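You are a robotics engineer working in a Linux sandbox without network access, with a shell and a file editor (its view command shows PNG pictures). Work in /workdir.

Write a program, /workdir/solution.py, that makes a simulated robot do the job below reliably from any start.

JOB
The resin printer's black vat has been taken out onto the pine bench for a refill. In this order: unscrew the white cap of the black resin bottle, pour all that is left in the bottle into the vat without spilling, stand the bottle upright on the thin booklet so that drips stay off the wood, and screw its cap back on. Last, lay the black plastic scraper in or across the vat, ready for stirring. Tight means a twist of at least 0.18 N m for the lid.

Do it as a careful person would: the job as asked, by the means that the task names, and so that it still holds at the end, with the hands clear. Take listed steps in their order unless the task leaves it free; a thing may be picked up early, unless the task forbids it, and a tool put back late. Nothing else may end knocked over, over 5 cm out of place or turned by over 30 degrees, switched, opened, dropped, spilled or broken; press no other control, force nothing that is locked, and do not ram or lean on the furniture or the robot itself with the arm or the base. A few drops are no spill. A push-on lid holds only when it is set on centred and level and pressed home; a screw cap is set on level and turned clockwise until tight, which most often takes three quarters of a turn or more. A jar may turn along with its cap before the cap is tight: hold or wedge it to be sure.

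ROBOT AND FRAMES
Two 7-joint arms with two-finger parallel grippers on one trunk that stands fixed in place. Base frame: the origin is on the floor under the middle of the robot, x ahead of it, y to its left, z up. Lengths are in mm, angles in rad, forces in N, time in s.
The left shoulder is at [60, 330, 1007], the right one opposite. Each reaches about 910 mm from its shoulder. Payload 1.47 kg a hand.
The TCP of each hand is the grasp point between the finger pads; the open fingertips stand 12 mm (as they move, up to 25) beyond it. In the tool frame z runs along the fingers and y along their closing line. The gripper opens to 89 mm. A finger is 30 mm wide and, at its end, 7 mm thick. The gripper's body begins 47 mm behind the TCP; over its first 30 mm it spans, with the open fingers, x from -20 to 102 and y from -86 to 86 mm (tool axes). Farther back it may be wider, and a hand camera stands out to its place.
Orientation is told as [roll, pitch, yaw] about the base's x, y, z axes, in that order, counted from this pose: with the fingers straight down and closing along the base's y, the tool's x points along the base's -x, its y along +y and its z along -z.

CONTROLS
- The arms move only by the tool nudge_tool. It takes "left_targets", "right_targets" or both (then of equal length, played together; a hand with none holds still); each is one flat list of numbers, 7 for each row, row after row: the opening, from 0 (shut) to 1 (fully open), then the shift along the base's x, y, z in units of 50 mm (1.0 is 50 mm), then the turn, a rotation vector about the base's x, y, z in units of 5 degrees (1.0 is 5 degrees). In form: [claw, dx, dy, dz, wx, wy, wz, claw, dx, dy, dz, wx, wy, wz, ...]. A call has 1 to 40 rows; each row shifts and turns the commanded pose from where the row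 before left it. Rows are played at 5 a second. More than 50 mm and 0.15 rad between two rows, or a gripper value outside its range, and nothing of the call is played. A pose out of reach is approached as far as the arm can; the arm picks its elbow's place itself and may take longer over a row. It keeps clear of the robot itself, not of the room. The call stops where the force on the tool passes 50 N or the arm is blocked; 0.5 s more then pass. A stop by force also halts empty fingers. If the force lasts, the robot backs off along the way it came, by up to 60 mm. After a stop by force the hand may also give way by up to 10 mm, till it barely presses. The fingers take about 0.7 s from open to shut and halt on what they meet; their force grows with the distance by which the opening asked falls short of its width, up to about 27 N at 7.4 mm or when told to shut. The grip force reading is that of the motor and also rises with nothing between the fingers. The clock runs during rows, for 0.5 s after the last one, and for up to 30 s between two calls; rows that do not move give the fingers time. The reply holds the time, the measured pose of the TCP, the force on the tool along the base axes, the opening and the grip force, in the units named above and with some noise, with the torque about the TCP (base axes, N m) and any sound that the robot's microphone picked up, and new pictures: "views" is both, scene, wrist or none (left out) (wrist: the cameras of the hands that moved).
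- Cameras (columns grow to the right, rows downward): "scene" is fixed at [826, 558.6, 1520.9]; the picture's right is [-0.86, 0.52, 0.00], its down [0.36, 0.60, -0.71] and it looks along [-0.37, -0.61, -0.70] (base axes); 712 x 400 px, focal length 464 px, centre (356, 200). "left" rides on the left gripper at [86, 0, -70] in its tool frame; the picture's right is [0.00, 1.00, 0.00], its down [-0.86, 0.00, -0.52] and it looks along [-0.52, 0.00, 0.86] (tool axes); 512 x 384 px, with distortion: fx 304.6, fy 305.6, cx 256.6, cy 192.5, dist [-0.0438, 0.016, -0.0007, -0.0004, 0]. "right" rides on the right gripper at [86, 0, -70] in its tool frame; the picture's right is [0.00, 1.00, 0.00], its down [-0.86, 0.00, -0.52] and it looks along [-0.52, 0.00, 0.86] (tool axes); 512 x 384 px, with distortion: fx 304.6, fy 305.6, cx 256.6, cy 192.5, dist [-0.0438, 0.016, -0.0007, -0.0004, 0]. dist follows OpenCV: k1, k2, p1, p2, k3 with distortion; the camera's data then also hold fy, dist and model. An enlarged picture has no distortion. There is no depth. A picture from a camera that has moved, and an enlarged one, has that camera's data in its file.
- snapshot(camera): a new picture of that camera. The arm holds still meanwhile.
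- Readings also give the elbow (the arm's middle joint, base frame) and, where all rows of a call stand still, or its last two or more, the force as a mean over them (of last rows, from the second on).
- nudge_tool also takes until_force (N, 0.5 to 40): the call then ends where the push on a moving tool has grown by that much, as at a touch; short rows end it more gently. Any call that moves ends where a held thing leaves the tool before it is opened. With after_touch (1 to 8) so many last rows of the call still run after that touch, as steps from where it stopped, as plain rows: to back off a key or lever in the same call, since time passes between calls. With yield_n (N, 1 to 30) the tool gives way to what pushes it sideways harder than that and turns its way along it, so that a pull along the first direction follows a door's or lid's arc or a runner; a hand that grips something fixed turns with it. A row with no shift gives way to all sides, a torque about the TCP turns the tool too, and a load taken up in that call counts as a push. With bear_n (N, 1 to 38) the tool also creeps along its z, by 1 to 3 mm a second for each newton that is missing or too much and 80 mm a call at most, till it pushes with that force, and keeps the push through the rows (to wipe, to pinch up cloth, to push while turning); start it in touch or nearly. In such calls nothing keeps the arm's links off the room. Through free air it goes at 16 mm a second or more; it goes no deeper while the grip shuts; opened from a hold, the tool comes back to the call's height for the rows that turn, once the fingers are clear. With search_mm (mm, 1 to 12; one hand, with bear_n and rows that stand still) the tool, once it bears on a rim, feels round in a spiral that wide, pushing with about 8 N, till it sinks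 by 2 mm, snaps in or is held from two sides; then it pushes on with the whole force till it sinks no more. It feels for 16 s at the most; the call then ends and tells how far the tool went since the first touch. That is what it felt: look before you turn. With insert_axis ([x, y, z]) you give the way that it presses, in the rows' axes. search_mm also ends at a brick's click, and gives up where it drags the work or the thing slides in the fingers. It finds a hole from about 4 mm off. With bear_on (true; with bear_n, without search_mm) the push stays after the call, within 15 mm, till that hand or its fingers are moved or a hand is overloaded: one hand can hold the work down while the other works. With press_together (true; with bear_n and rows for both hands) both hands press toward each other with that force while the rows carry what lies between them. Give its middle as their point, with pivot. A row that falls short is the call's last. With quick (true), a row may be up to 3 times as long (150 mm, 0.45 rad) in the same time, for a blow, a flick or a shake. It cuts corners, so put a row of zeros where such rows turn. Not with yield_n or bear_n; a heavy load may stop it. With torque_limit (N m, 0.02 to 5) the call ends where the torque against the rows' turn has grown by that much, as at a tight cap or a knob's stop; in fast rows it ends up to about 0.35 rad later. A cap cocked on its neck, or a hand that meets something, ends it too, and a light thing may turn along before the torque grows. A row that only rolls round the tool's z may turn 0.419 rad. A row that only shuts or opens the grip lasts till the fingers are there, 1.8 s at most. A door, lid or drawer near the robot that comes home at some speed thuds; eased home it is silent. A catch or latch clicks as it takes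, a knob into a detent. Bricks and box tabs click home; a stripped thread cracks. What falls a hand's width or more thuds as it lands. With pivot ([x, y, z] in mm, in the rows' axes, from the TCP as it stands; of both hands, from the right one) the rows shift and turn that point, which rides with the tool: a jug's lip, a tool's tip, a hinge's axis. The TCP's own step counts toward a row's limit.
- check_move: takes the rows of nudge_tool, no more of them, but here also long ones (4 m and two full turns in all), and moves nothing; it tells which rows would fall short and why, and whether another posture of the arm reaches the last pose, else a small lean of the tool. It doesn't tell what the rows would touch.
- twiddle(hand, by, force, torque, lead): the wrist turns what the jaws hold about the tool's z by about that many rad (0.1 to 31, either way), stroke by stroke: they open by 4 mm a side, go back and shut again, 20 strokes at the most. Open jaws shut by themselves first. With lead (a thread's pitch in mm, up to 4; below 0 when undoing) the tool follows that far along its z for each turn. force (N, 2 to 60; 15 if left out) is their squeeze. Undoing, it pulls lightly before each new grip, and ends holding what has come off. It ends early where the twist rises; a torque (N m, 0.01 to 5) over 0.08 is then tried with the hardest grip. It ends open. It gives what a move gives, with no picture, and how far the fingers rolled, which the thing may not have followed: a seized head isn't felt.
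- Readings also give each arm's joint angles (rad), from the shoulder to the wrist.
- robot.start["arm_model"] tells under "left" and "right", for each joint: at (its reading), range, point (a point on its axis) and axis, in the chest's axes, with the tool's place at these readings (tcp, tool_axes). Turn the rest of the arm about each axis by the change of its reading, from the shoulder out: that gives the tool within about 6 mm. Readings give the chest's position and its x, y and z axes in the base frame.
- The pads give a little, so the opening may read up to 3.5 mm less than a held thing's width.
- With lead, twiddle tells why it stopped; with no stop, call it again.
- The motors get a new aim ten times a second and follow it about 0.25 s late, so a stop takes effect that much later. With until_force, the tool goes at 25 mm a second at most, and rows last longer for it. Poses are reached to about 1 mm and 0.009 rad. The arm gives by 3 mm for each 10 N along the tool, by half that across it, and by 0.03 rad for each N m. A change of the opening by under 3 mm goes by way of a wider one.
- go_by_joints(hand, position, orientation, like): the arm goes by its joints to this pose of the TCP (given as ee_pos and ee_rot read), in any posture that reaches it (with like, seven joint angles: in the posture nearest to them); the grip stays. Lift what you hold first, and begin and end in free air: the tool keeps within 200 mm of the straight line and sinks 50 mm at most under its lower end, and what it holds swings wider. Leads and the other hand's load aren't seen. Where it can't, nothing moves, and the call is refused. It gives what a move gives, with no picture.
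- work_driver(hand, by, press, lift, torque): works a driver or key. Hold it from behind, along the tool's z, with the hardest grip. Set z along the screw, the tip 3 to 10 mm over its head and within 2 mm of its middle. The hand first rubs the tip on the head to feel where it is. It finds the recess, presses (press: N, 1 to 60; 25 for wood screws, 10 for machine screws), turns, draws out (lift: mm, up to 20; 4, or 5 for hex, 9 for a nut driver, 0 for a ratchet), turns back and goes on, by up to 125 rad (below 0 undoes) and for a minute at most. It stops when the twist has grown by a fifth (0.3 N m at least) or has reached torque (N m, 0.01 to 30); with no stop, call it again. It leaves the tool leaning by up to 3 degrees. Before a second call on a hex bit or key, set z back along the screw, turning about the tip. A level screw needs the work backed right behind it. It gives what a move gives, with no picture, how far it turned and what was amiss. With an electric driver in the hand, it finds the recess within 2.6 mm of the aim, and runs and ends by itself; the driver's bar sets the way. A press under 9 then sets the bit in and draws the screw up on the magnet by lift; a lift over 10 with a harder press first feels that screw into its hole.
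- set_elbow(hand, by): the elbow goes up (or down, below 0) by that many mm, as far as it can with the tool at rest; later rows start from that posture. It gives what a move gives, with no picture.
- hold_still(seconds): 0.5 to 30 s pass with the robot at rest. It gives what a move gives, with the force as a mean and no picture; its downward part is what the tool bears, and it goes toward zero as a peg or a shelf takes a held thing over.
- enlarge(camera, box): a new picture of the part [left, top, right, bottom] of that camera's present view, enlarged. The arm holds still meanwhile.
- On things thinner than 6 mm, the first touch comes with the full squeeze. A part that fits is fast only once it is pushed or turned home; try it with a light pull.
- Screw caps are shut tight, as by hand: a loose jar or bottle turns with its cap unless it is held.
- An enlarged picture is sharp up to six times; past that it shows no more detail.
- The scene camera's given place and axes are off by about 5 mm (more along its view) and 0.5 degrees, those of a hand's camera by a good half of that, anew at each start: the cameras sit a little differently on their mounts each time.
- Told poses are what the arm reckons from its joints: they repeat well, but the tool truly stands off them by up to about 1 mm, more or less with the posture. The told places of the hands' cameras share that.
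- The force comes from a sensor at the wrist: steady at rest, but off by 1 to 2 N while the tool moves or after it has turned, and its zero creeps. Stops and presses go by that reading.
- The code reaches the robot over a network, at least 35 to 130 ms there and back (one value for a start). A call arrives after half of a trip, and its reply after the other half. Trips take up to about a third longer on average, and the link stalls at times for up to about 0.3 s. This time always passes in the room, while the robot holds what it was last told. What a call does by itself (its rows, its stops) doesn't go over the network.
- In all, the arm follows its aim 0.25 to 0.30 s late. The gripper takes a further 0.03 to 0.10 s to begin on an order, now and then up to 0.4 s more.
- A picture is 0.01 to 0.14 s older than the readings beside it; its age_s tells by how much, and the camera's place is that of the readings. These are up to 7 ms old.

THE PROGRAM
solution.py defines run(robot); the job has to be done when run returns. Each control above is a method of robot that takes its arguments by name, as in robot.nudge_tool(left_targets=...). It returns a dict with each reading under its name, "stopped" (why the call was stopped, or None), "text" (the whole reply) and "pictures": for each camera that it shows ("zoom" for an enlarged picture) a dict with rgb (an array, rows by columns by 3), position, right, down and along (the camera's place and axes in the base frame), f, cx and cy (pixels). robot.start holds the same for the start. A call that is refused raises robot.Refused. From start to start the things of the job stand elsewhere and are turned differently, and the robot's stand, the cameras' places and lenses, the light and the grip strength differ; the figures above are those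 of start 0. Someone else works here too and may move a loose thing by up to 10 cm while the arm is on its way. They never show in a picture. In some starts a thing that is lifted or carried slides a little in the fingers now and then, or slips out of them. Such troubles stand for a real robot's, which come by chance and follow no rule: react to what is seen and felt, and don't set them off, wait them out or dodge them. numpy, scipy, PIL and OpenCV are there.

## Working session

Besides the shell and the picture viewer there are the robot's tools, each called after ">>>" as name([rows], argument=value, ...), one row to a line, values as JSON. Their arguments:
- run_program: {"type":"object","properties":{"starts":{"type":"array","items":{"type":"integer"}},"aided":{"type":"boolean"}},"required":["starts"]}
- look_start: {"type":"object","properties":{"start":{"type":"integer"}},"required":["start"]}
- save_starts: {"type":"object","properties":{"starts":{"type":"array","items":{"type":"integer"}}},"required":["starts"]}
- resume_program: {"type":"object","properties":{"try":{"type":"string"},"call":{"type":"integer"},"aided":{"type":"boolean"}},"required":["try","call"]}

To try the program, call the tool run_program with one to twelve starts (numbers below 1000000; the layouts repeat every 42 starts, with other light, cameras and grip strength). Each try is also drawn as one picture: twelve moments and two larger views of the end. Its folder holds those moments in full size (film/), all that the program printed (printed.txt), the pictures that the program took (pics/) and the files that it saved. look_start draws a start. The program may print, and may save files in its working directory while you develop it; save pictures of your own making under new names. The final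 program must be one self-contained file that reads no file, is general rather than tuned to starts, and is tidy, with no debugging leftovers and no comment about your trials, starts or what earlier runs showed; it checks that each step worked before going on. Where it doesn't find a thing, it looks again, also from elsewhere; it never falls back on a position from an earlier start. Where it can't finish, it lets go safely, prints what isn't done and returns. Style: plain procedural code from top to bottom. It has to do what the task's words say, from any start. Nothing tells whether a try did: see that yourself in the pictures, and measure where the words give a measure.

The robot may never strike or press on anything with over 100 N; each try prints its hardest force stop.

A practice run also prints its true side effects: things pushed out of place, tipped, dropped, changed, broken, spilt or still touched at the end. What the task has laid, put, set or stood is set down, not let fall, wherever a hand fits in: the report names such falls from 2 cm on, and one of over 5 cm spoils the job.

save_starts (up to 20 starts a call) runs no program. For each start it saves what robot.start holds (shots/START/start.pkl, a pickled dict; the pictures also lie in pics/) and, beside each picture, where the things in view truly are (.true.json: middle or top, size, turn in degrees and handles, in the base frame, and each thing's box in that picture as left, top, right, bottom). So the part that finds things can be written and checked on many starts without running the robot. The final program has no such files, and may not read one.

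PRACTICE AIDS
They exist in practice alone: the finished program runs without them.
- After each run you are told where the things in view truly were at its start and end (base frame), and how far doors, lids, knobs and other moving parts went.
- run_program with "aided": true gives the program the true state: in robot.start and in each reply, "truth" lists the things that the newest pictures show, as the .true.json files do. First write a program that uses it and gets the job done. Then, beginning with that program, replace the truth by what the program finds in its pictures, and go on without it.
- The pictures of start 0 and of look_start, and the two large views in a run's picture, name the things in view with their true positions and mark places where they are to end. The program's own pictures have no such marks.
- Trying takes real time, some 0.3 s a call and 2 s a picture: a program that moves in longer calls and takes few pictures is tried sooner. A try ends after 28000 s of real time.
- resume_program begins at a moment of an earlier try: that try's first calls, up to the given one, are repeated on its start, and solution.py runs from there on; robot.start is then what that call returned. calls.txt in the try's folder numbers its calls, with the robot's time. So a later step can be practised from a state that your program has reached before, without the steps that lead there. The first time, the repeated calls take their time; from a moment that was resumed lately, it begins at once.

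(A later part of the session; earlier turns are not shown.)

>>> run_program(starts=[72,75,78,81,84,87,90,93,96,99,102,105], aided=false)

```text
start 72: the program ran to its end; ended at 521 s after 308 calls; force stops 0; side effects: none; picture: runs/037_start72/film.png
truly, at the start (base frame, mm): resin bottle middle [738.0, 246.0, 859.0], turned -124.0 degrees; resin vat middle [620.0, 50.0, 795.0], turned 90.0 degrees; booklet middle [718.0, -185.0, 782.0], turned 174.0 degrees; plastic scraper middle [846.0, -79.0, 786.0], turned -94.0 degrees; lid middle [738.0, 246.0, 933.0], turned -124.0 degrees
truly, at the end (base frame, mm): resin bottle middle [714.0, -182.0, 863.0], turned -176.0 degrees; resin vat middle [620.0, 50.0, 795.0], turned 90.0 degrees; booklet middle [716.0, -185.0, 782.0], turned 173.0 degrees; plastic scraper middle [619.0, 53.0, 793.0], turned -88.0 degrees; lid middle [714.0, -182.0, 938.0], turned -168.0 degrees; plywood card middle [737.0, 372.0, 806.0], turned 1.0 degrees; plywood card middle [740.0, 373.0, 802.0], turned 1.0 degrees; plywood card middle [740.0, 373.0, 798.0], turned -1.0 degrees; wash and cure station door middle [951.0, 52.0, 1127.0], turned to 0.0 degrees (shut 0.0, open 110.0); plywood card middle [740.0, 374.0, 794.0], turned 0.0 degrees; plywood card middle [737.0, 372.0, 790.0], turned -1.0 degrees; plywood card middle [738.0, 371.0, 786.0], turned 0.0 degrees; plywood card middle [740.0, 372.0, 782.0], turned 1.0 degrees
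truly, parts that move: wash and cure station door turns from 0 (shut) to 110 (open) degrees: 0 at the start, 0 to 0 on the way, 0 at the end; wash and cure station power switch turns from -7 (shut) to 7 (open) degrees: -7 at the start, -7 to -7 on the way, -7 at the end; wash and cure station start button slides from 0 (shut) to 3 (open) mm: -0 at the start, -0 to -0 on the way, -0 at the end; wash and cure station mode dial turns from 0 (shut) to 70 (open) degrees: -0 at the start, -0 to -0 on the way, -0 at the end; resin printer print button slides from 0 (shut) to 3 (open) mm: -0 at the start, -0 to -0 on the way, -0 at the end; tile case front clasp turns from 0 (shut) to 60 (open) degrees: -0 at the start, -0 to -0 on the way, -0 at the end

start 75: the program ran to its end; ended at 509 s after 294 calls; force stops 0; side effects: none; picture: runs/037_start75/film.png
truly, at the start (base frame, mm): resin bottle middle [727.0, 167.0, 859.0], turned -154.0 degrees; resin vat middle [670.0, 0.0, 795.0], turned 90.0 degrees; booklet middle [699.0, -237.0, 782.0], turned 3.0 degrees; plastic scraper middle [848.0, -219.0, 786.0], turned 105.0 degrees
truly, at the end (base frame, mm): resin bottle middle [695.0, -234.0, 863.0], turned 162.0 degrees; resin vat middle [670.0, 0.0, 795.0], turned 90.0 degrees; booklet middle [696.0, -237.0, 782.0], turned 2.0 degrees; plastic scraper middle [668.0, -4.0, 793.0], turned -90.0 degrees; lid middle [695.0, -234.0, 938.0], turned 172.0 degrees; tile case front clasp middle [856.0, 443.0, 966.0], turned to -0.0 degrees (shut 0.0, open 60.0); wooden tile middle [812.0, 493.0, 938.0], turned -8.0 degrees; plywood card middle [787.0, 322.0, 806.0], turned 1.0 degrees; plywood card middle [790.0, 323.0, 802.0], turned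 1.0 degrees; plywood card middle [790.0, 323.0, 798.0], turned -1.0 degrees; plywood card middle [790.0, 324.0, 794.0], turned 0.0 degrees; plywood card middle [787.0, 322.0, 790.0], turned -1.0 degrees; plywood card middle [788.0, 321.0, 786.0], turned 0.0 degrees
truly, parts that move: tile case front clasp turns from 0 (shut) to 60 (open) degrees: -0 at the start, -0 to -0 on the way, -0 at the end; wash and cure station door turns from 0 (shut) to 110 (open) degrees: 0 at the start, 0 to 0 on the way, 0 at the end; wash and cure station power switch turns from -7 (shut) to 7 (open) degrees: -7 at the start, -7 to -7 on the way, -7 at the end; wash and cure station start button slides from 0 (shut) to 3 (open) mm: -0 at the start, -0 to -0 on the way, -0 at the end; wash and cure station mode dial turns from 0 (shut) to 70 (open) degrees: -0 at the start, -0 to -0 on the way, -0 at the end; resin printer print button slides from 0 (shut) to 3 (open) mm: -0 at the start, -0 to -0 on the way, -0 at the end

start 78: the program ran to its end; ended at 716 s after 413 calls; force stops 0; side effects: none; picture: runs/037_start78/film.png
truly, at the start (base frame, mm): resin bottle middle [702.0, 148.0, 859.0], turned -179.0 degrees; resin vat middle [578.0, -44.0, 795.0], turned -105.0 degrees; booklet middle [630.0, -259.0, 782.0], turned 49.0 degrees; plastic scraper middle [841.0, -206.0, 786.0], turned 5.0 degrees; pipe reducer middle [662.0, 672.0, 842.0], turned 0.0 degrees; wooden tile middle [719.0, 541.0, 938.0], turned -8.0 degrees; wooden tile middle [712.0, 493.0, 938.0], turned -8.0 degrees; tile case back clasp middle [774.0, 577.0, 966.0], turned to -0.0 degrees (shut 0.0, open 60.0); clear offcut box lid middle [745.0, 525.0, 920.0], turned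 -4.0 degrees; clear tile case lid middle [765.0, 510.0, 973.0], turned -8.0 degrees; wood block middle [685.0, 555.0, 810.0], turned -6.0 degrees; wooden tile middle [768.0, 534.0, 938.0], turned -8.0 degrees; clear tile case middle [765.0, 510.0, 946.0], turned -8.0 degrees; wooden tile middle [762.0, 486.0, 938.0], turned -8.0 degrees; wood block middle [685.0, 495.0, 817.0], turned -3.0 degrees; tile case front clasp middle [756.0, 443.0, 966.0], turned to -0.0 degrees (shut 0.0, open 60.0)
truly, at the end (base frame, mm): resin bottle middle [606.0, -257.0, 863.0], turned -86.0 degrees; resin vat middle [578.0, -44.0, 795.0], turned -105.0 degrees; booklet middle [625.0, -260.0, 782.0], turned 45.0 degrees; plastic scraper middle [579.0, -46.0, 794.0], turned 75.0 degrees; lid middle [606.0, -257.0, 938.0], turned -74.0 degrees; tile case front clasp middle [756.0, 443.0, 966.0], turned to -0.0 degrees (shut 0.0, open 60.0); wooden tile middle [712.0, 493.0, 938.0], turned -8.0 degrees; plywood card middle [687.0, 322.0, 806.0], turned 1.0 degrees; plywood card middle [690.0, 323.0, 802.0], turned 1.0 degrees; wooden tile middle [762.0, 486.0, 938.0], turned -8.0 degrees; clear tile case lid middle [765.0, 510.0, 973.0], turned -8.0 degrees; plywood card middle [690.0, 323.0, 798.0], turned -1.0 degrees; plywood card middle [690.0, 324.0, 794.0], turned 0.0 degrees; plywood card middle [687.0, 322.0, 790.0], turned -1.0 degrees; plywood card middle [688.0, 321.0, 786.0], turned 0.0 degrees; plywood card middle [690.0, 322.0, 782.0], turned 1.0 degrees
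truly, parts that move: tile case back clasp turns from 0 (shut) to 60 (open) degrees: -0 at the start, -0 to -0 on the way, -0 at the end; tile case front clasp turns from 0 (shut) to 60 (open) degrees: -0 at the start, -0 to -0 on the way, -0 at the end; wash and cure station door turns from 0 (shut) to 110 (open) degrees: 0 at the start, 0 to 0 on the way, 0 at the end; wash and cure station mode dial turns from 0 (shut) to 70 (open) degrees: -0 at the start, -0 to -0 on the way, -0 at the end; wash and cure station power switch turns from -7 (shut) to 7 (open) degrees: -7 at the start, -7 to -7 on the way, -7 at the end; wash and cure station start button slides from 0 (shut) to 3 (open) mm: -0 at the start, -0 to -0 on the way, -0 at the end; resin printer print button slides from 0 (shut) to 3 (open) mm: -0 at the start, -0 to -0 on the way, -0 at the end
tighten cap: the cap did not become tight

start 81: the program ran to its end; ended at 511 s after 301 calls; force stops 0; side effects: none; picture: runs/037_start81/film.png
truly, at the start (base frame, mm): resin bottle middle [793.0, 136.0, 859.0], turned 99.0 degrees; resin vat middle [670.0, 50.0, 795.0], turned 90.0 degrees; booklet middle [896.0, -210.0, 782.0], turned 151.0 degrees; plastic scraper middle [870.0, -24.0, 786.0], turned -164.0 degrees; lid middle [793.0, 136.0, 933.0], turned 99.0 degrees
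truly, at the end (base frame, mm): resin bottle middle [900.0, -215.0, 863.0], turned 59.0 degrees; resin vat middle [670.0, 50.0, 795.0], turned 90.0 degrees; booklet middle [895.0, -211.0, 782.0], turned 150.0 degrees; plastic scraper middle [670.0, 45.0, 793.0], turned -91.0 degrees; lid middle [900.0, -215.0, 938.0], turned 67.0 degrees; plywood card middle [787.0, 372.0, 806.0], turned 1.0 degrees; plywood card middle [790.0, 373.0, 802.0], turned 1.0 degrees
truly, parts that move: wash and cure station door turns from 0 (shut) to 110 (open) degrees: 0 at the start, 0 to 0 on the way, 0 at the end; wash and cure station mode dial turns from 0 (shut) to 70 (open) degrees: -0 at the start, -0 to -0 on the way, -0 at the end; wash and cure station start button slides from 0 (shut) to 3 (open) mm: -0 at the start, -0 to -0 on the way, -0 at the end; wash and cure station power switch turns from -7 (shut) to 7 (open) degrees: -7 at the start, -7 to -7 on the way, -7 at the end; resin printer print button slides from 0 (shut) to 3 (open) mm: -0 at the start, -0 to -0 on the way, -0 at the end; tile case front clasp turns from 0 (shut) to 60 (open) degrees: -0 at the start, -0 to -0 on the way, -0 at the end

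start 84: the program ran to its end; ended at 489 s after 277 calls; force stops 0; side effects: none; picture: runs/037_start84/film.png
truly, at the start (base frame, mm): resin bottle middle [685.0, 228.0, 859.0], turned 125.0 degrees; resin vat middle [620.0, 50.0, 795.0], turned 90.0 degrees; booklet middle [699.0, -214.0, 782.0], turned 67.0 degrees; plastic scraper middle [784.0, 0.0, 786.0], turned -74.0 degrees
truly, at the end (base frame, mm): resin bottle middle [692.0, -213.0, 863.0], turned 77.0 degrees; resin vat middle [620.0, 50.0, 795.0], turned 90.0 degrees; booklet middle [696.0, -213.0, 782.0], turned 66.0 degrees; plastic scraper middle [619.0, 49.0, 793.0], turned -90.0 degrees; lid middle [692.0, -213.0, 938.0], turned 83.0 degrees; tile case front clasp middle [806.0, 493.0, 966.0], turned to -0.0 degrees (shut 0.0, open 60.0); plywood card middle [737.0, 372.0, 806.0], turned 1.0 degrees; plywood card middle [740.0, 373.0, 802.0], turned 1.0 degrees; plywood card middle [740.0, 373.0, 798.0], turned -1.0 degrees; wash and cure station door middle [951.0, 52.0, 1127.0], turned to 0.0 degrees (shut 0.0, open 110.0); plywood card middle [740.0, 374.0, 794.0], turned 0.0 degrees; wooden tile middle [762.0, 543.0, 938.0], turned -8.0 degrees; plywood card middle [737.0, 372.0, 790.0], turned -1.0 degrees; plywood card middle [738.0, 371.0, 786.0], turned 0.0 degrees; plywood card middle [740.0, 372.0, 782.0], turned 1.0 degrees
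truly, parts that move: tile case front clasp turns from 0 (shut) to 60 (open) degrees: -0 at the start, -0 to -0 on the way, -0 at the end; wash and cure station door turns from 0 (shut) to 110 (open) degrees: 0 at the start, 0 to 0 on the way, 0 at the end; wash and cure station mode dial turns from 0 (shut) to 70 (open) degrees: -0 at the start, -0 to -0 on the way, -0 at the end; wash and cure station start button slides from 0 (shut) to 3 (open) mm: -0 at the start, -0 to -0 on the way, -0 at the end; wash and cure station power switch turns from -7 (shut) to 7 (open) degrees: -7 at the start, -7 to -7 on the way, -7 at the end; resin printer print button slides from 0 (shut) to 3 (open) mm: -0 at the start, -0 to -0 on the way, -0 at the end
scraper into vat: the scraper is out of reach

start 87: the program ran to its end; ended at 474 s after 278 calls; force stops 0; side effects: none; picture: runs/037_start87/film.png
truly, at the start (base frame, mm): resin bottle middle [691.0, 78.0, 859.0], turned -94.0 degrees; resin vat middle [570.0, 0.0, 795.0], turned 90.0 degrees; booklet middle [595.0, -226.0, 782.0], turned -1.0 degrees; plastic scraper middle [763.0, -68.0, 786.0], turned -95.0 degrees; lid middle [691.0, 78.0, 933.0], turned -94.0 degrees
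truly, at the end (base frame, mm): resin bottle middle [585.0, -226.0, 863.0], turned -153.0 degrees; resin vat middle [570.0, 0.0, 795.0], turned 90.0 degrees; booklet middle [592.0, -227.0, 782.0], turned -2.0 degrees; plastic scraper middle [569.0, -2.0, 793.0], turned -90.0 degrees; lid middle [585.0, -226.0, 938.0], turned -133.0 degrees; tile case front clasp middle [756.0, 443.0, 966.0], turned to -0.0 degrees (shut 0.0, open 60.0); wooden tile middle [712.0, 493.0, 938.0], turned -8.0 degrees; plywood card middle [687.0, 322.0, 806.0], turned 1.0 degrees; plywood card middle [690.0, 323.0, 802.0], turned 1.0 degrees; wooden tile middle [762.0, 486.0, 938.0], turned -8.0 degrees; clear tile case lid middle [765.0, 510.0, 973.0], turned -8.0 degrees; plywood card middle [690.0, 323.0, 798.0], turned -1.0 degrees; plywood card middle [690.0, 324.0, 794.0], turned 0.0 degrees; plywood card middle [687.0, 322.0, 790.0], turned -1.0 degrees; plywood card middle [688.0, 321.0, 786.0], turned 0.0 degrees; plywood card middle [690.0, 322.0, 782.0], turned 1.0 degrees
truly, parts that move: wash and cure station door turns from 0 (shut) to 110 (open) degrees: 0 at the start, 0 to 0 on the way, 0 at the end; tile case front clasp turns from 0 (shut) to 60 (open) degrees: -0 at the start, -0 to -0 on the way, -0 at the end; wash and cure station mode dial turns from 0 (shut) to 70 (open) degrees: -0 at the start, -0 to -0 on the way, -0 at the end; wash and cure station start button slides from 0 (shut) to 3 (open) mm: -0 at the start, -0 to -0 on the way, -0 at the end; wash and cure station power switch turns from -7 (shut) to 7 (open) degrees: -7 at the start, -7 to -7 on the way, -7 at the end; resin printer print button slides from 0 (shut) to 3 (open) mm: -0 at the start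, -0 to -0 on the way, -0 at the end
unscrew cap: the bottle slid in the right hand

start 90: the program ran to its end; ended at 395 s after 273 calls; force stops 0; side effects: none; picture: runs/037_start90/film.png
truly, at the start (base frame, mm): resin bottle middle [611.0, 252.0, 859.0], turned 156.0 degrees; resin vat middle [620.0, 50.0, 795.0], turned 90.0 degrees; booklet middle [645.0, -147.0, 782.0], turned -159.0 degrees; plastic scraper middle [860.0, -19.0, 786.0], turned 40.0 degrees; lid middle [611.0, 252.0, 933.0], turned 156.0 degrees
truly, at the end (base frame, mm): resin bottle middle [648.0, -140.0, 863.0], turned 129.0 degrees; resin vat middle [620.0, 50.0, 795.0], turned 90.0 degrees; booklet middle [645.0, -147.0, 782.0], turned -159.0 degrees; plastic scraper middle [821.0, -150.0, 786.0], turned 41.0 degrees; lid middle [603.0, 275.0, 788.0], turned 63.0 degrees; plywood card middle [737.0, 372.0, 806.0], turned 1.0 degrees; plywood card middle [740.0, 373.0, 802.0], turned 1.0 degrees; plywood card middle [740.0, 373.0, 798.0], turned -1.0 degrees; wash and cure station door middle [951.0, 52.0, 1127.0], turned to 0.0 degrees (shut 0.0, open 110.0); plywood card middle [740.0, 374.0, 794.0], turned 0.0 degrees; plywood card middle [737.0, 372.0, 790.0], turned -1.0 degrees; plywood card middle [738.0, 371.0, 786.0], turned 0.0 degrees; plywood card middle [740.0, 372.0, 782.0], turned 1.0 degrees
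truly, parts that move: wash and cure station door turns from 0 (shut) to 110 (open) degrees: 0 at the start, 0 to 0 on the way, 0 at the end; wash and cure station start button slides from 0 (shut) to 3 (open) mm: -0 at the start, -0 to -0 on the way, -0 at the end; wash and cure station power switch turns from -7 (shut) to 7 (open) degrees: -7 at the start, -7 to -7 on the way, -7 at the end; wash and cure station mode dial turns from 0 (shut) to 70 (open) degrees: -0 at the start, -0 to -0 on the way, -0 at the end; resin printer print button slides from 0 (shut) to 3 (open) mm: -0 at the start, -0 to -0 on the way, -0 at the end; tile case front clasp turns from 0 (shut) to 60 (open) degrees: -0 at the start, -0 to -0 on the way, -0 at the end
stand on booklet: no clear way for the right hand
stand on booklet: no clear way for the right hand
stand on booklet: no clear way for the right hand
stand on booklet: the bottle could not be gripped
stand on booklet: the bottle could not be gripped
Not done: stand the bottle on the booklet; screw the cap back on; lay the scraper in the vat; check the result

start 93: the program ran to its end; ended at 492 s after 276 calls; force stops 0; side effects: none; picture: runs/037_start93/film.png
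truly, at the start (base frame, mm): resin bottle middle [786.0, 299.0, 859.0], turned -43.0 degrees; resin vat middle [620.0, 100.0, 795.0], turned 90.0 degrees; booklet middle [674.0, -107.0, 782.0], turned 81.0 degrees; plastic scraper middle [862.0, -137.0, 786.0], turned 51.0 degrees
truly, at the end (base frame, mm): resin bottle middle [667.0, -104.0, 863.0], turned -84.0 degrees; resin vat middle [620.0, 100.0, 795.0], turned 90.0 degrees; booklet middle [671.0, -107.0, 782.0], turned 80.0 degrees; plastic scraper middle [618.0, 102.0, 793.0], turned 78.0 degrees; lid middle [667.0, -104.0, 938.0], turned -81.0 degrees; wash and cure station door middle [951.0, 102.0, 1127.0], turned to 0.0 degrees (shut 0.0, open 110.0); plywood card middle [737.0, 422.0, 806.0], turned 1.0 degrees; tile case front clasp middle [806.0, 543.0, 966.0], turned to -0.0 degrees (shut 0.0, open 60.0); plywood card middle [740.0, 423.0, 802.0], turned 1.0 degrees; plywood card middle [740.0, 423.0, 798.0], turned -1.0 degrees
truly, parts that move: wash and cure station door turns from 0 (shut) to 110 (open) degrees: 0 at the start, 0 to 0 on the way, 0 at the end; tile case front clasp turns from 0 (shut) to 60 (open) degrees: -0 at the start, -0 to -0 on the way, -0 at the end; wash and cure station mode dial turns from 0 (shut) to 70 (open) degrees: -0 at the start, -0 to -0 on the way, -0 at the end; resin printer print button slides from 0 (shut) to 3 (open) mm: -0 at the start, -0 to -0 on the way, -0 at the end; wash and cure station start button slides from 0 (shut) to 3 (open) mm: -0 at the start, -0 to -0 on the way, -0 at the end; wash and cure station power switch turns from -7 (shut) to 7 (open) degrees: -7 at the start, -7 to -7 on the way, -7 at the end

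start 96: the program ran to its end; ended at 516 s after 306 calls; force stops 0; side effects: none; picture: runs/037_start96/film.png
truly, at the start (base frame, mm): resin bottle middle [770.0, 290.0, 859.0], turned 113.0 degrees; resin vat middle [590.0, 113.0, 795.0], turned -162.0 degrees; booklet middle [651.0, -98.0, 782.0], turned -4.0 degrees; plastic scraper middle [799.0, 4.0, 786.0], turned 74.0 degrees
truly, at the end (base frame, mm): resin bottle middle [636.0, -96.0, 863.0], turned 58.0 degrees; resin vat middle [590.0, 113.0, 795.0], turned -162.0 degrees; booklet middle [647.0, -97.0, 782.0], turned -5.0 degrees; plastic scraper middle [587.0, 111.0, 793.0], turned -162.0 degrees; lid middle [636.0, -96.0, 938.0], turned 62.0 degrees; wash and cure station door middle [901.0, 102.0, 1127.0], turned to 0.0 degrees (shut 0.0, open 110.0); tile case front clasp middle [756.0, 543.0, 966.0], turned to -0.0 degrees (shut 0.0, open 60.0); plywood card middle [687.0, 422.0, 806.0], turned 1.0 degrees; plywood card middle [690.0, 423.0, 802.0], turned 1.0 degrees; plywood card middle [690.0, 423.0, 798.0], turned -1.0 degrees; plywood card middle [687.0, 422.0, 790.0], turned -1.0 degrees; plywood card middle [688.0, 421.0, 786.0], turned 0.0 degrees
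truly, parts that move: wash and cure station door turns from 0 (shut) to 110 (open) degrees: 0 at the start, 0 to 0 on the way, 0 at the end; tile case front clasp turns from 0 (shut) to 60 (open) degrees: -0 at the start, -0 to -0 on the way, -0 at the end; wash and cure station power switch turns from -7 (shut) to 7 (open) degrees: -7 at the start, -7 to -7 on the way, -7 at the end; wash and cure station start button slides from 0 (shut) to 3 (open) mm: -0 at the start, -0 to -0 on the way, -0 at the end; wash and cure station mode dial turns from 0 (shut) to 70 (open) degrees: -0 at the start, -0 to -0 on the way, -0 at the end; resin printer print button slides from 0 (shut) to 3 (open) mm: -0 at the start, -0 to -0 on the way, -0 at the end

start 99: the program ran to its end; ended at 540 s after 326 calls; force stops 0; side effects: none; picture: runs/037_start99/film.png
truly, at the start (base frame, mm): resin bottle middle [773.0, 108.0, 859.0], turned 110.0 degrees; resin vat middle [620.0, 50.0, 795.0], turned 90.0 degrees; booklet middle [640.0, -215.0, 782.0], turned 157.0 degrees; plastic scraper middle [907.0, -166.0, 786.0], turned -84.0 degrees
truly, at the end (base frame, mm): resin bottle middle [627.0, -216.0, 863.0], turned 72.0 degrees; resin vat middle [620.0, 50.0, 795.0], turned 90.0 degrees; booklet middle [637.0, -215.0, 782.0], turned 156.0 degrees; plastic scraper middle [619.0, 52.0, 793.0], turned -89.0 degrees; lid middle [627.0, -216.0, 938.0], turned 75.0 degrees; plywood card middle [737.0, 372.0, 806.0], turned 1.0 degrees; plywood card middle [740.0, 373.0, 802.0], turned 1.0 degrees; plywood card middle [740.0, 373.0, 798.0], turned -1.0 degrees; wash and cure station door middle [951.0, 52.0, 1127.0], turned to 0.0 degrees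 (shut 0.0, open 110.0); plywood card middle [740.0, 374.0, 794.0], turned 0.0 degrees; plywood card middle [737.0, 372.0, 790.0], turned -1.0 degrees; plywood card middle [738.0, 371.0, 786.0], turned 0.0 degrees; plywood card middle [740.0, 372.0, 782.0], turned 1.0 degrees
truly, parts that move: wash and cure station door turns from 0 (shut) to 110 (open) degrees: 0 at the start, 0 to 0 on the way, 0 at the end; wash and cure station power switch turns from -7 (shut) to 7 (open) degrees: -7 at the start, -7 to -7 on the way, -7 at the end; wash and cure station start button slides from 0 (shut) to 3 (open) mm: -0 at the start, -0 to -0 on the way, -0 at the end; wash and cure station mode dial turns from 0 (shut) to 70 (open) degrees: -0 at the start, -0 to -0 on the way, -0 at the end; resin printer print button slides from 0 (shut) to 3 (open) mm: -0 at the start, -0 to -0 on the way, -0 at the end; tile case front clasp turns from 0 (shut) to 60 (open) degrees: -0 at the start, -0 to -0 on the way, -0 at the end
scraper into vat: the scraper slipped in the right hand

start 102: the program ran to its end; ended at 487 s after 288 calls; force stops 0; side effects: none; picture: runs/037_start102/film.png
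truly, at the start (base frame, mm): resin bottle middle [644.0, 206.0, 859.0], turned -80.0 degrees; resin vat middle [610.0, 29.0, 795.0], turned -163.0 degrees; booklet middle [668.0, -174.0, 782.0], turned 34.0 degrees; plastic scraper middle [824.0, -49.0, 786.0], turned 81.0 degrees; wooden tile middle [719.0, 591.0, 938.0], turned -8.0 degrees; wooden tile middle [712.0, 543.0, 938.0], turned -8.0 degrees; pipe reducer middle [662.0, 722.0, 842.0], turned 0.0 degrees; clear offcut box lid middle [745.0, 575.0, 920.0], turned -4.0 degrees
truly, at the end (base frame, mm): resin bottle middle [661.0, -165.0, 863.0], turned -131.0 degrees; resin vat middle [610.0, 29.0, 795.0], turned -163.0 degrees; booklet middle [664.0, -173.0, 782.0], turned 33.0 degrees; plastic scraper middle [611.0, 27.0, 793.0], turned -163.0 degrees; lid middle [661.0, -165.0, 938.0], turned -123.0 degrees; tile case front clasp middle [756.0, 493.0, 966.0], turned to -0.0 degrees (shut 0.0, open 60.0); wash and cure station door middle [901.0, 52.0, 1127.0], turned to 0.0 degrees (shut 0.0, open 110.0); plywood card middle [687.0, 372.0, 806.0], turned 1.0 degrees; plywood card middle [690.0, 373.0, 802.0], turned 1.0 degrees; plywood card middle [690.0, 373.0, 798.0], turned -1.0 degrees; wooden tile middle [712.0, 543.0, 938.0], turned -8.0 degrees; plywood card middle [690.0, 374.0, 794.0], turned 0.0 degrees; plywood card middle [687.0, 372.0, 790.0], turned -1.0 degrees; plywood card middle [688.0, 371.0, 786.0], turned 0.0 degrees; plywood card middle [690.0, 372.0, 782.0], turned 1.0 degrees; wooden tile middle [762.0, 536.0, 938.0], turned -8.0 degrees
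truly, parts that move: wash and cure station door turns from 0 (shut) to 110 (open) degrees: 0 at the start, 0 to 0 on the way, 0 at the end; tile case front clasp turns from 0 (shut) to 60 (open) degrees: -0 at the start, -0 to -0 on the way, -0 at the end; wash and cure station start button slides from 0 (shut) to 3 (open) mm: -0 at the start, -0 to -0 on the way, -0 at the end; wash and cure station power switch turns from -7 (shut) to 7 (open) degrees: -7 at the start, -7 to -7 on the way, -7 at the end; wash and cure station mode dial turns from 0 (shut) to 70 (open) degrees: -0 at the start, -0 to -0 on the way, -0 at the end; resin printer print button slides from 0 (shut) to 3 (open) mm: -0 at the start, -0 to -0 on the way, -0 at the end

start 105: the program ran to its end; ended at 443 s after 252 calls; force stops 0; side effects: none; picture: runs/037_start105/film.png
truly, at the start (base frame, mm): resin bottle middle [697.0, 178.0, 859.0], turned -172.0 degrees; resin vat middle [570.0, 100.0, 795.0], turned 90.0 degrees; booklet middle [783.0, -146.0, 782.0], turned -33.0 degrees; plastic scraper middle [552.0, -105.0, 786.0], turned 95.0 degrees; lid middle [697.0, 178.0, 933.0], turned -172.0 degrees
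truly, at the end (base frame, mm): resin bottle middle [788.0, -145.0, 863.0], turned 140.0 degrees; resin vat middle [570.0, 100.0, 795.0], turned 90.0 degrees; booklet middle [781.0, -146.0, 782.0], turned -35.0 degrees; plastic scraper middle [569.0, 100.0, 793.0], turned 90.0 degrees; lid middle [788.0, -145.0, 938.0], turned 142.0 degrees; wash and cure station door middle [901.0, 102.0, 1127.0], turned to 0.0 degrees (shut 0.0, open 110.0); tile case front clasp middle [756.0, 543.0, 966.0], turned to -0.0 degrees (shut 0.0, open 60.0); plywood card middle [687.0, 422.0, 806.0], turned 1.0 degrees; plywood card middle [690.0, 423.0, 802.0], turned 1.0 degrees; plywood card middle [690.0, 423.0, 798.0], turned -1.0 degrees; plywood card middle [690.0, 424.0, 794.0], turned 0.0 degrees; plywood card middle [687.0, 422.0, 790.0], turned -1.0 degrees; plywood card middle [688.0, 421.0, 786.0], turned 0.0 degrees; plywood card middle [690.0, 422.0, 782.0], turned 1.0 degrees
truly, parts that move: wash and cure station door turns from 0 (shut) to 110 (open) degrees: 0 at the start, 0 to 0 on the way, 0 at the end; tile case front clasp turns from 0 (shut) to 60 (open) degrees: -0 at the start, -0 to -0 on the way, -0 at the end; wash and cure station start button slides from 0 (shut) to 3 (open) mm: -0 at the start, -0 to -0 on the way, -0 at the end; wash and cure station mode dial turns from 0 (shut) to 70 (open) degrees: -0 at the start, -0 to -0 on the way, -0 at the end; wash and cure station power switch turns from -7 (shut) to 7 (open) degrees: -7 at the start, -7 to -7 on the way, -7 at the end; resin printer print button slides from 0 (shut) to 3 (open) mm: -0 at the start, -0 to -0 on the way, -0 at the end
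```

View /workdir/runs/037_start90/film.png

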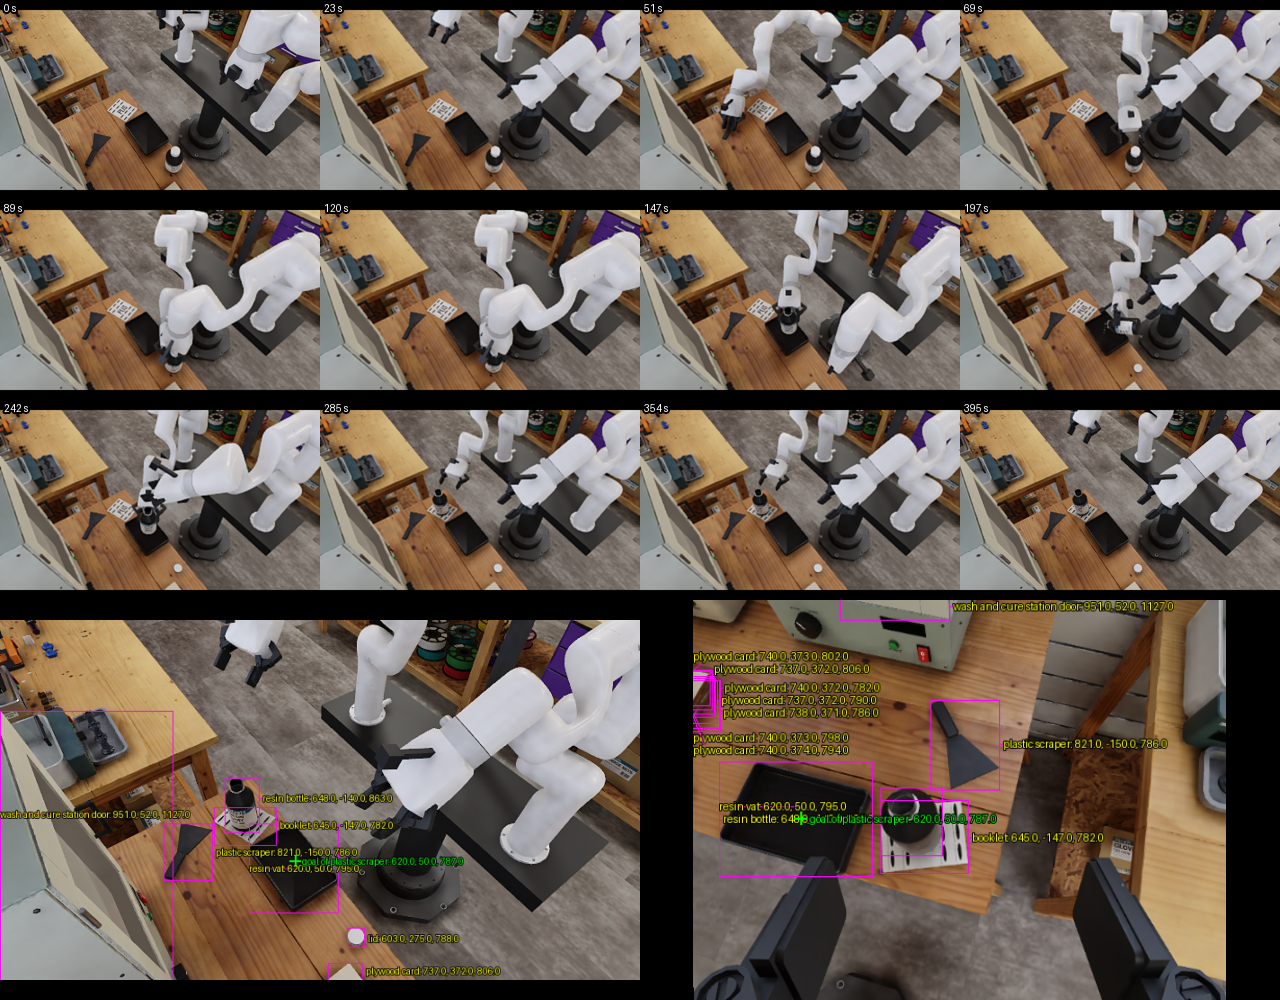

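```bash
cd /workdir && cp solution.py dev/solution_v5.py && ls src && wc -l src/* && cat runs/037_start90/printed.txt | head -20 && cut -c1-160 runs/037_start90/calls.txt | sed -n 120,275p
```

```text
a_base.py
b_see.py
c_arm.py
d_look.py
e_job.py
   97 src/a_base.py
  199 src/b_see.py
  331 src/c_arm.py
  164 src/d_look.py
  783 src/e_job.py
 1574 total
stand on booklet: no clear way for the right hand
stand on booklet: no clear way for the right hand
stand on booklet: no clear way for the right hand
stand on booklet: the bottle could not be gripped
stand on booklet: the bottle could not be gripped
Not done: stand the bottle on the booklet; screw the cap back on; lay the scraper in the vat; check the result
120 229.6 s snapshot
121 236.1 s nudge_tool
122 236.2 s snapshot
123 239.5 s nudge_tool
124 242.2 s nudge_tool
125 242.3 s snapshot
126 242.4 s snapshot
127 242.6 s snapshot
128 244.2 s nudge_tool
129 244.4 s snapshot
130 253.3 s nudge_tool
131 253.4 s snapshot
132 255.5 s nudge_tool
133 255.6 s snapshot
134 255.7 s snapshot
135 255.9 s snapshot
136 256.0 s snapshot
137 257.1 s snapshot
138 258.4 s nudge_tool
139 258.6 s snapshot
140 258.7 s snapshot
141 258.8 s snapshot
142 259.9 s snapshot
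143 261.2 s nudge_tool
144 261.3 s snapshot
145 261.4 s snapshot
146 261.6 s snapshot
147 262.7 s snapshot
148 264.1 s nudge_tool
149 264.2 s snapshot
150 265.5 s nudge_tool
151 268.0 s nudge_tool
152 269.6 s nudge_tool
153 272.3 s nudge_tool
154 275.0 s nudge_tool
155 275.9 s go_by_joints
156 277.2 s nudge_tool
157 278.4 s nudge_tool
158 278.6 s snapshot
159 280.1 s nudge_tool
160 280.2 s snapshot
161 281.8 s nudge_tool
162 281.9 s snapshot
163 283.4 s nudge_tool
164 283.5 s snapshot
165 285.4 s nudge_tool
166 286.7 s nudge_tool
167 287.9 s nudge_tool
168 288.0 s snapshot
169 289.6 s nudge_tool
170 289.7 s snapshot
171 291.2 s nudge_tool
172 291.3 s snapshot
173 292.8 s nudge_tool
174 292.9 s snapshot
175 294.6 s nudge_tool
176 295.8 s nudge_tool
177 297.1 s nudge_tool
178 297.2 s snapshot
179 298.8 s nudge_tool
180 298.9 s snapshot
181 300.4 s nudge_tool
182 300.5 s snapshot
183 302.0 s nudge_tool
184 302.1 s snapshot
185 303.8 s nudge_tool
186 305.1 s nudge_tool
187 306.3 s nudge_tool
188 306.4 s snapshot
189 308.0 s nudge_tool
190 308.1 s snapshot
191 309.6 s nudge_tool
192 309.7 s snapshot
193 311.2 s nudge_tool
194 311.3 s snapshot
195 313.0 s nudge_tool
196 314.2 s nudge_tool
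197 315.5 s nudge_tool
198 315.6 s snapshot
199 317.2 s nudge_tool
200 317.3 s snapshot
201 318.8 s nudge_tool
202 318.9 s snapshot
203 320.4 s nudge_tool
204 320.6 s snapshot
205 322.2 s nudge_tool
206 323.5 s nudge_tool
207 324.8 s nudge_tool
208 324.9 s snapshot
209 326.5 s nudge_tool
210 326.6 s snapshot
211 328.1 s nudge_tool
212 328.2 s snapshot
213 329.9 s nudge_tool
214 331.1 s nudge_tool
215 333.8 s nudge_tool
216 335.0 s nudge_tool
217 336.9 s nudge_tool
218 337.0 s snapshot
219 338.6 s nudge_tool
220 338.7 s snapshot
221 340.2 s nudge_tool
222 340.3 s snapshot
223 342.0 s nudge_tool
224 343.2 s nudge_tool
225 344.5 s nudge_tool
226 344.6 s snapshot
227 346.1 s nudge_tool
228 346.3 s snapshot
229 347.8 s nudge_tool
230 347.9 s snapshot
231 349.5 s nudge_tool
232 349.6 s snapshot
233 351.3 s nudge_tool
234 352.6 s nudge_tool
235 353.8 s nudge_tool
236 353.9 s snapshot
237 355.5 s nudge_tool
238 355.6 s snapshot
239 357.1 s nudge_tool
240 357.2 s snapshot
241 358.7 s nudge_tool
242 358.9 s snapshot
243 360.5 s nudge_tool
244 361.8 s nudge_tool
245 363.1 s nudge_tool
246 363.2 s snapshot
247 364.7 s nudge_tool
248 364.9 s snapshot
249 366.3 s nudge_tool
250 366.4 s snapshot
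251 368.1 s nudge_tool
252 369.4 s nudge_tool
253 370.7 s nudge_tool
254 370.8 s snapshot
255 372.4 s nudge_tool
256 372.5 s snapshot
257 374.0 s nudge_tool
258 374.1 s snapshot
259 375.6 s nudge_tool
260 375.7 s snapshot
261 377.4 s nudge_tool
262 378.6 s nudge_tool
263 379.9 s nudge_tool
264 380.0 s snapshot
265 381.6 s nudge_tool
266 381.7 s snapshot
267 383.1 s nudge_tool
268 383.3 s snapshot
269 384.9 s nudge_tool
270 386.2 s nudge_tool
271 388.9 s nudge_tool
272 391.6 s nudge_tool
273 394.6 s go_by_joints
```

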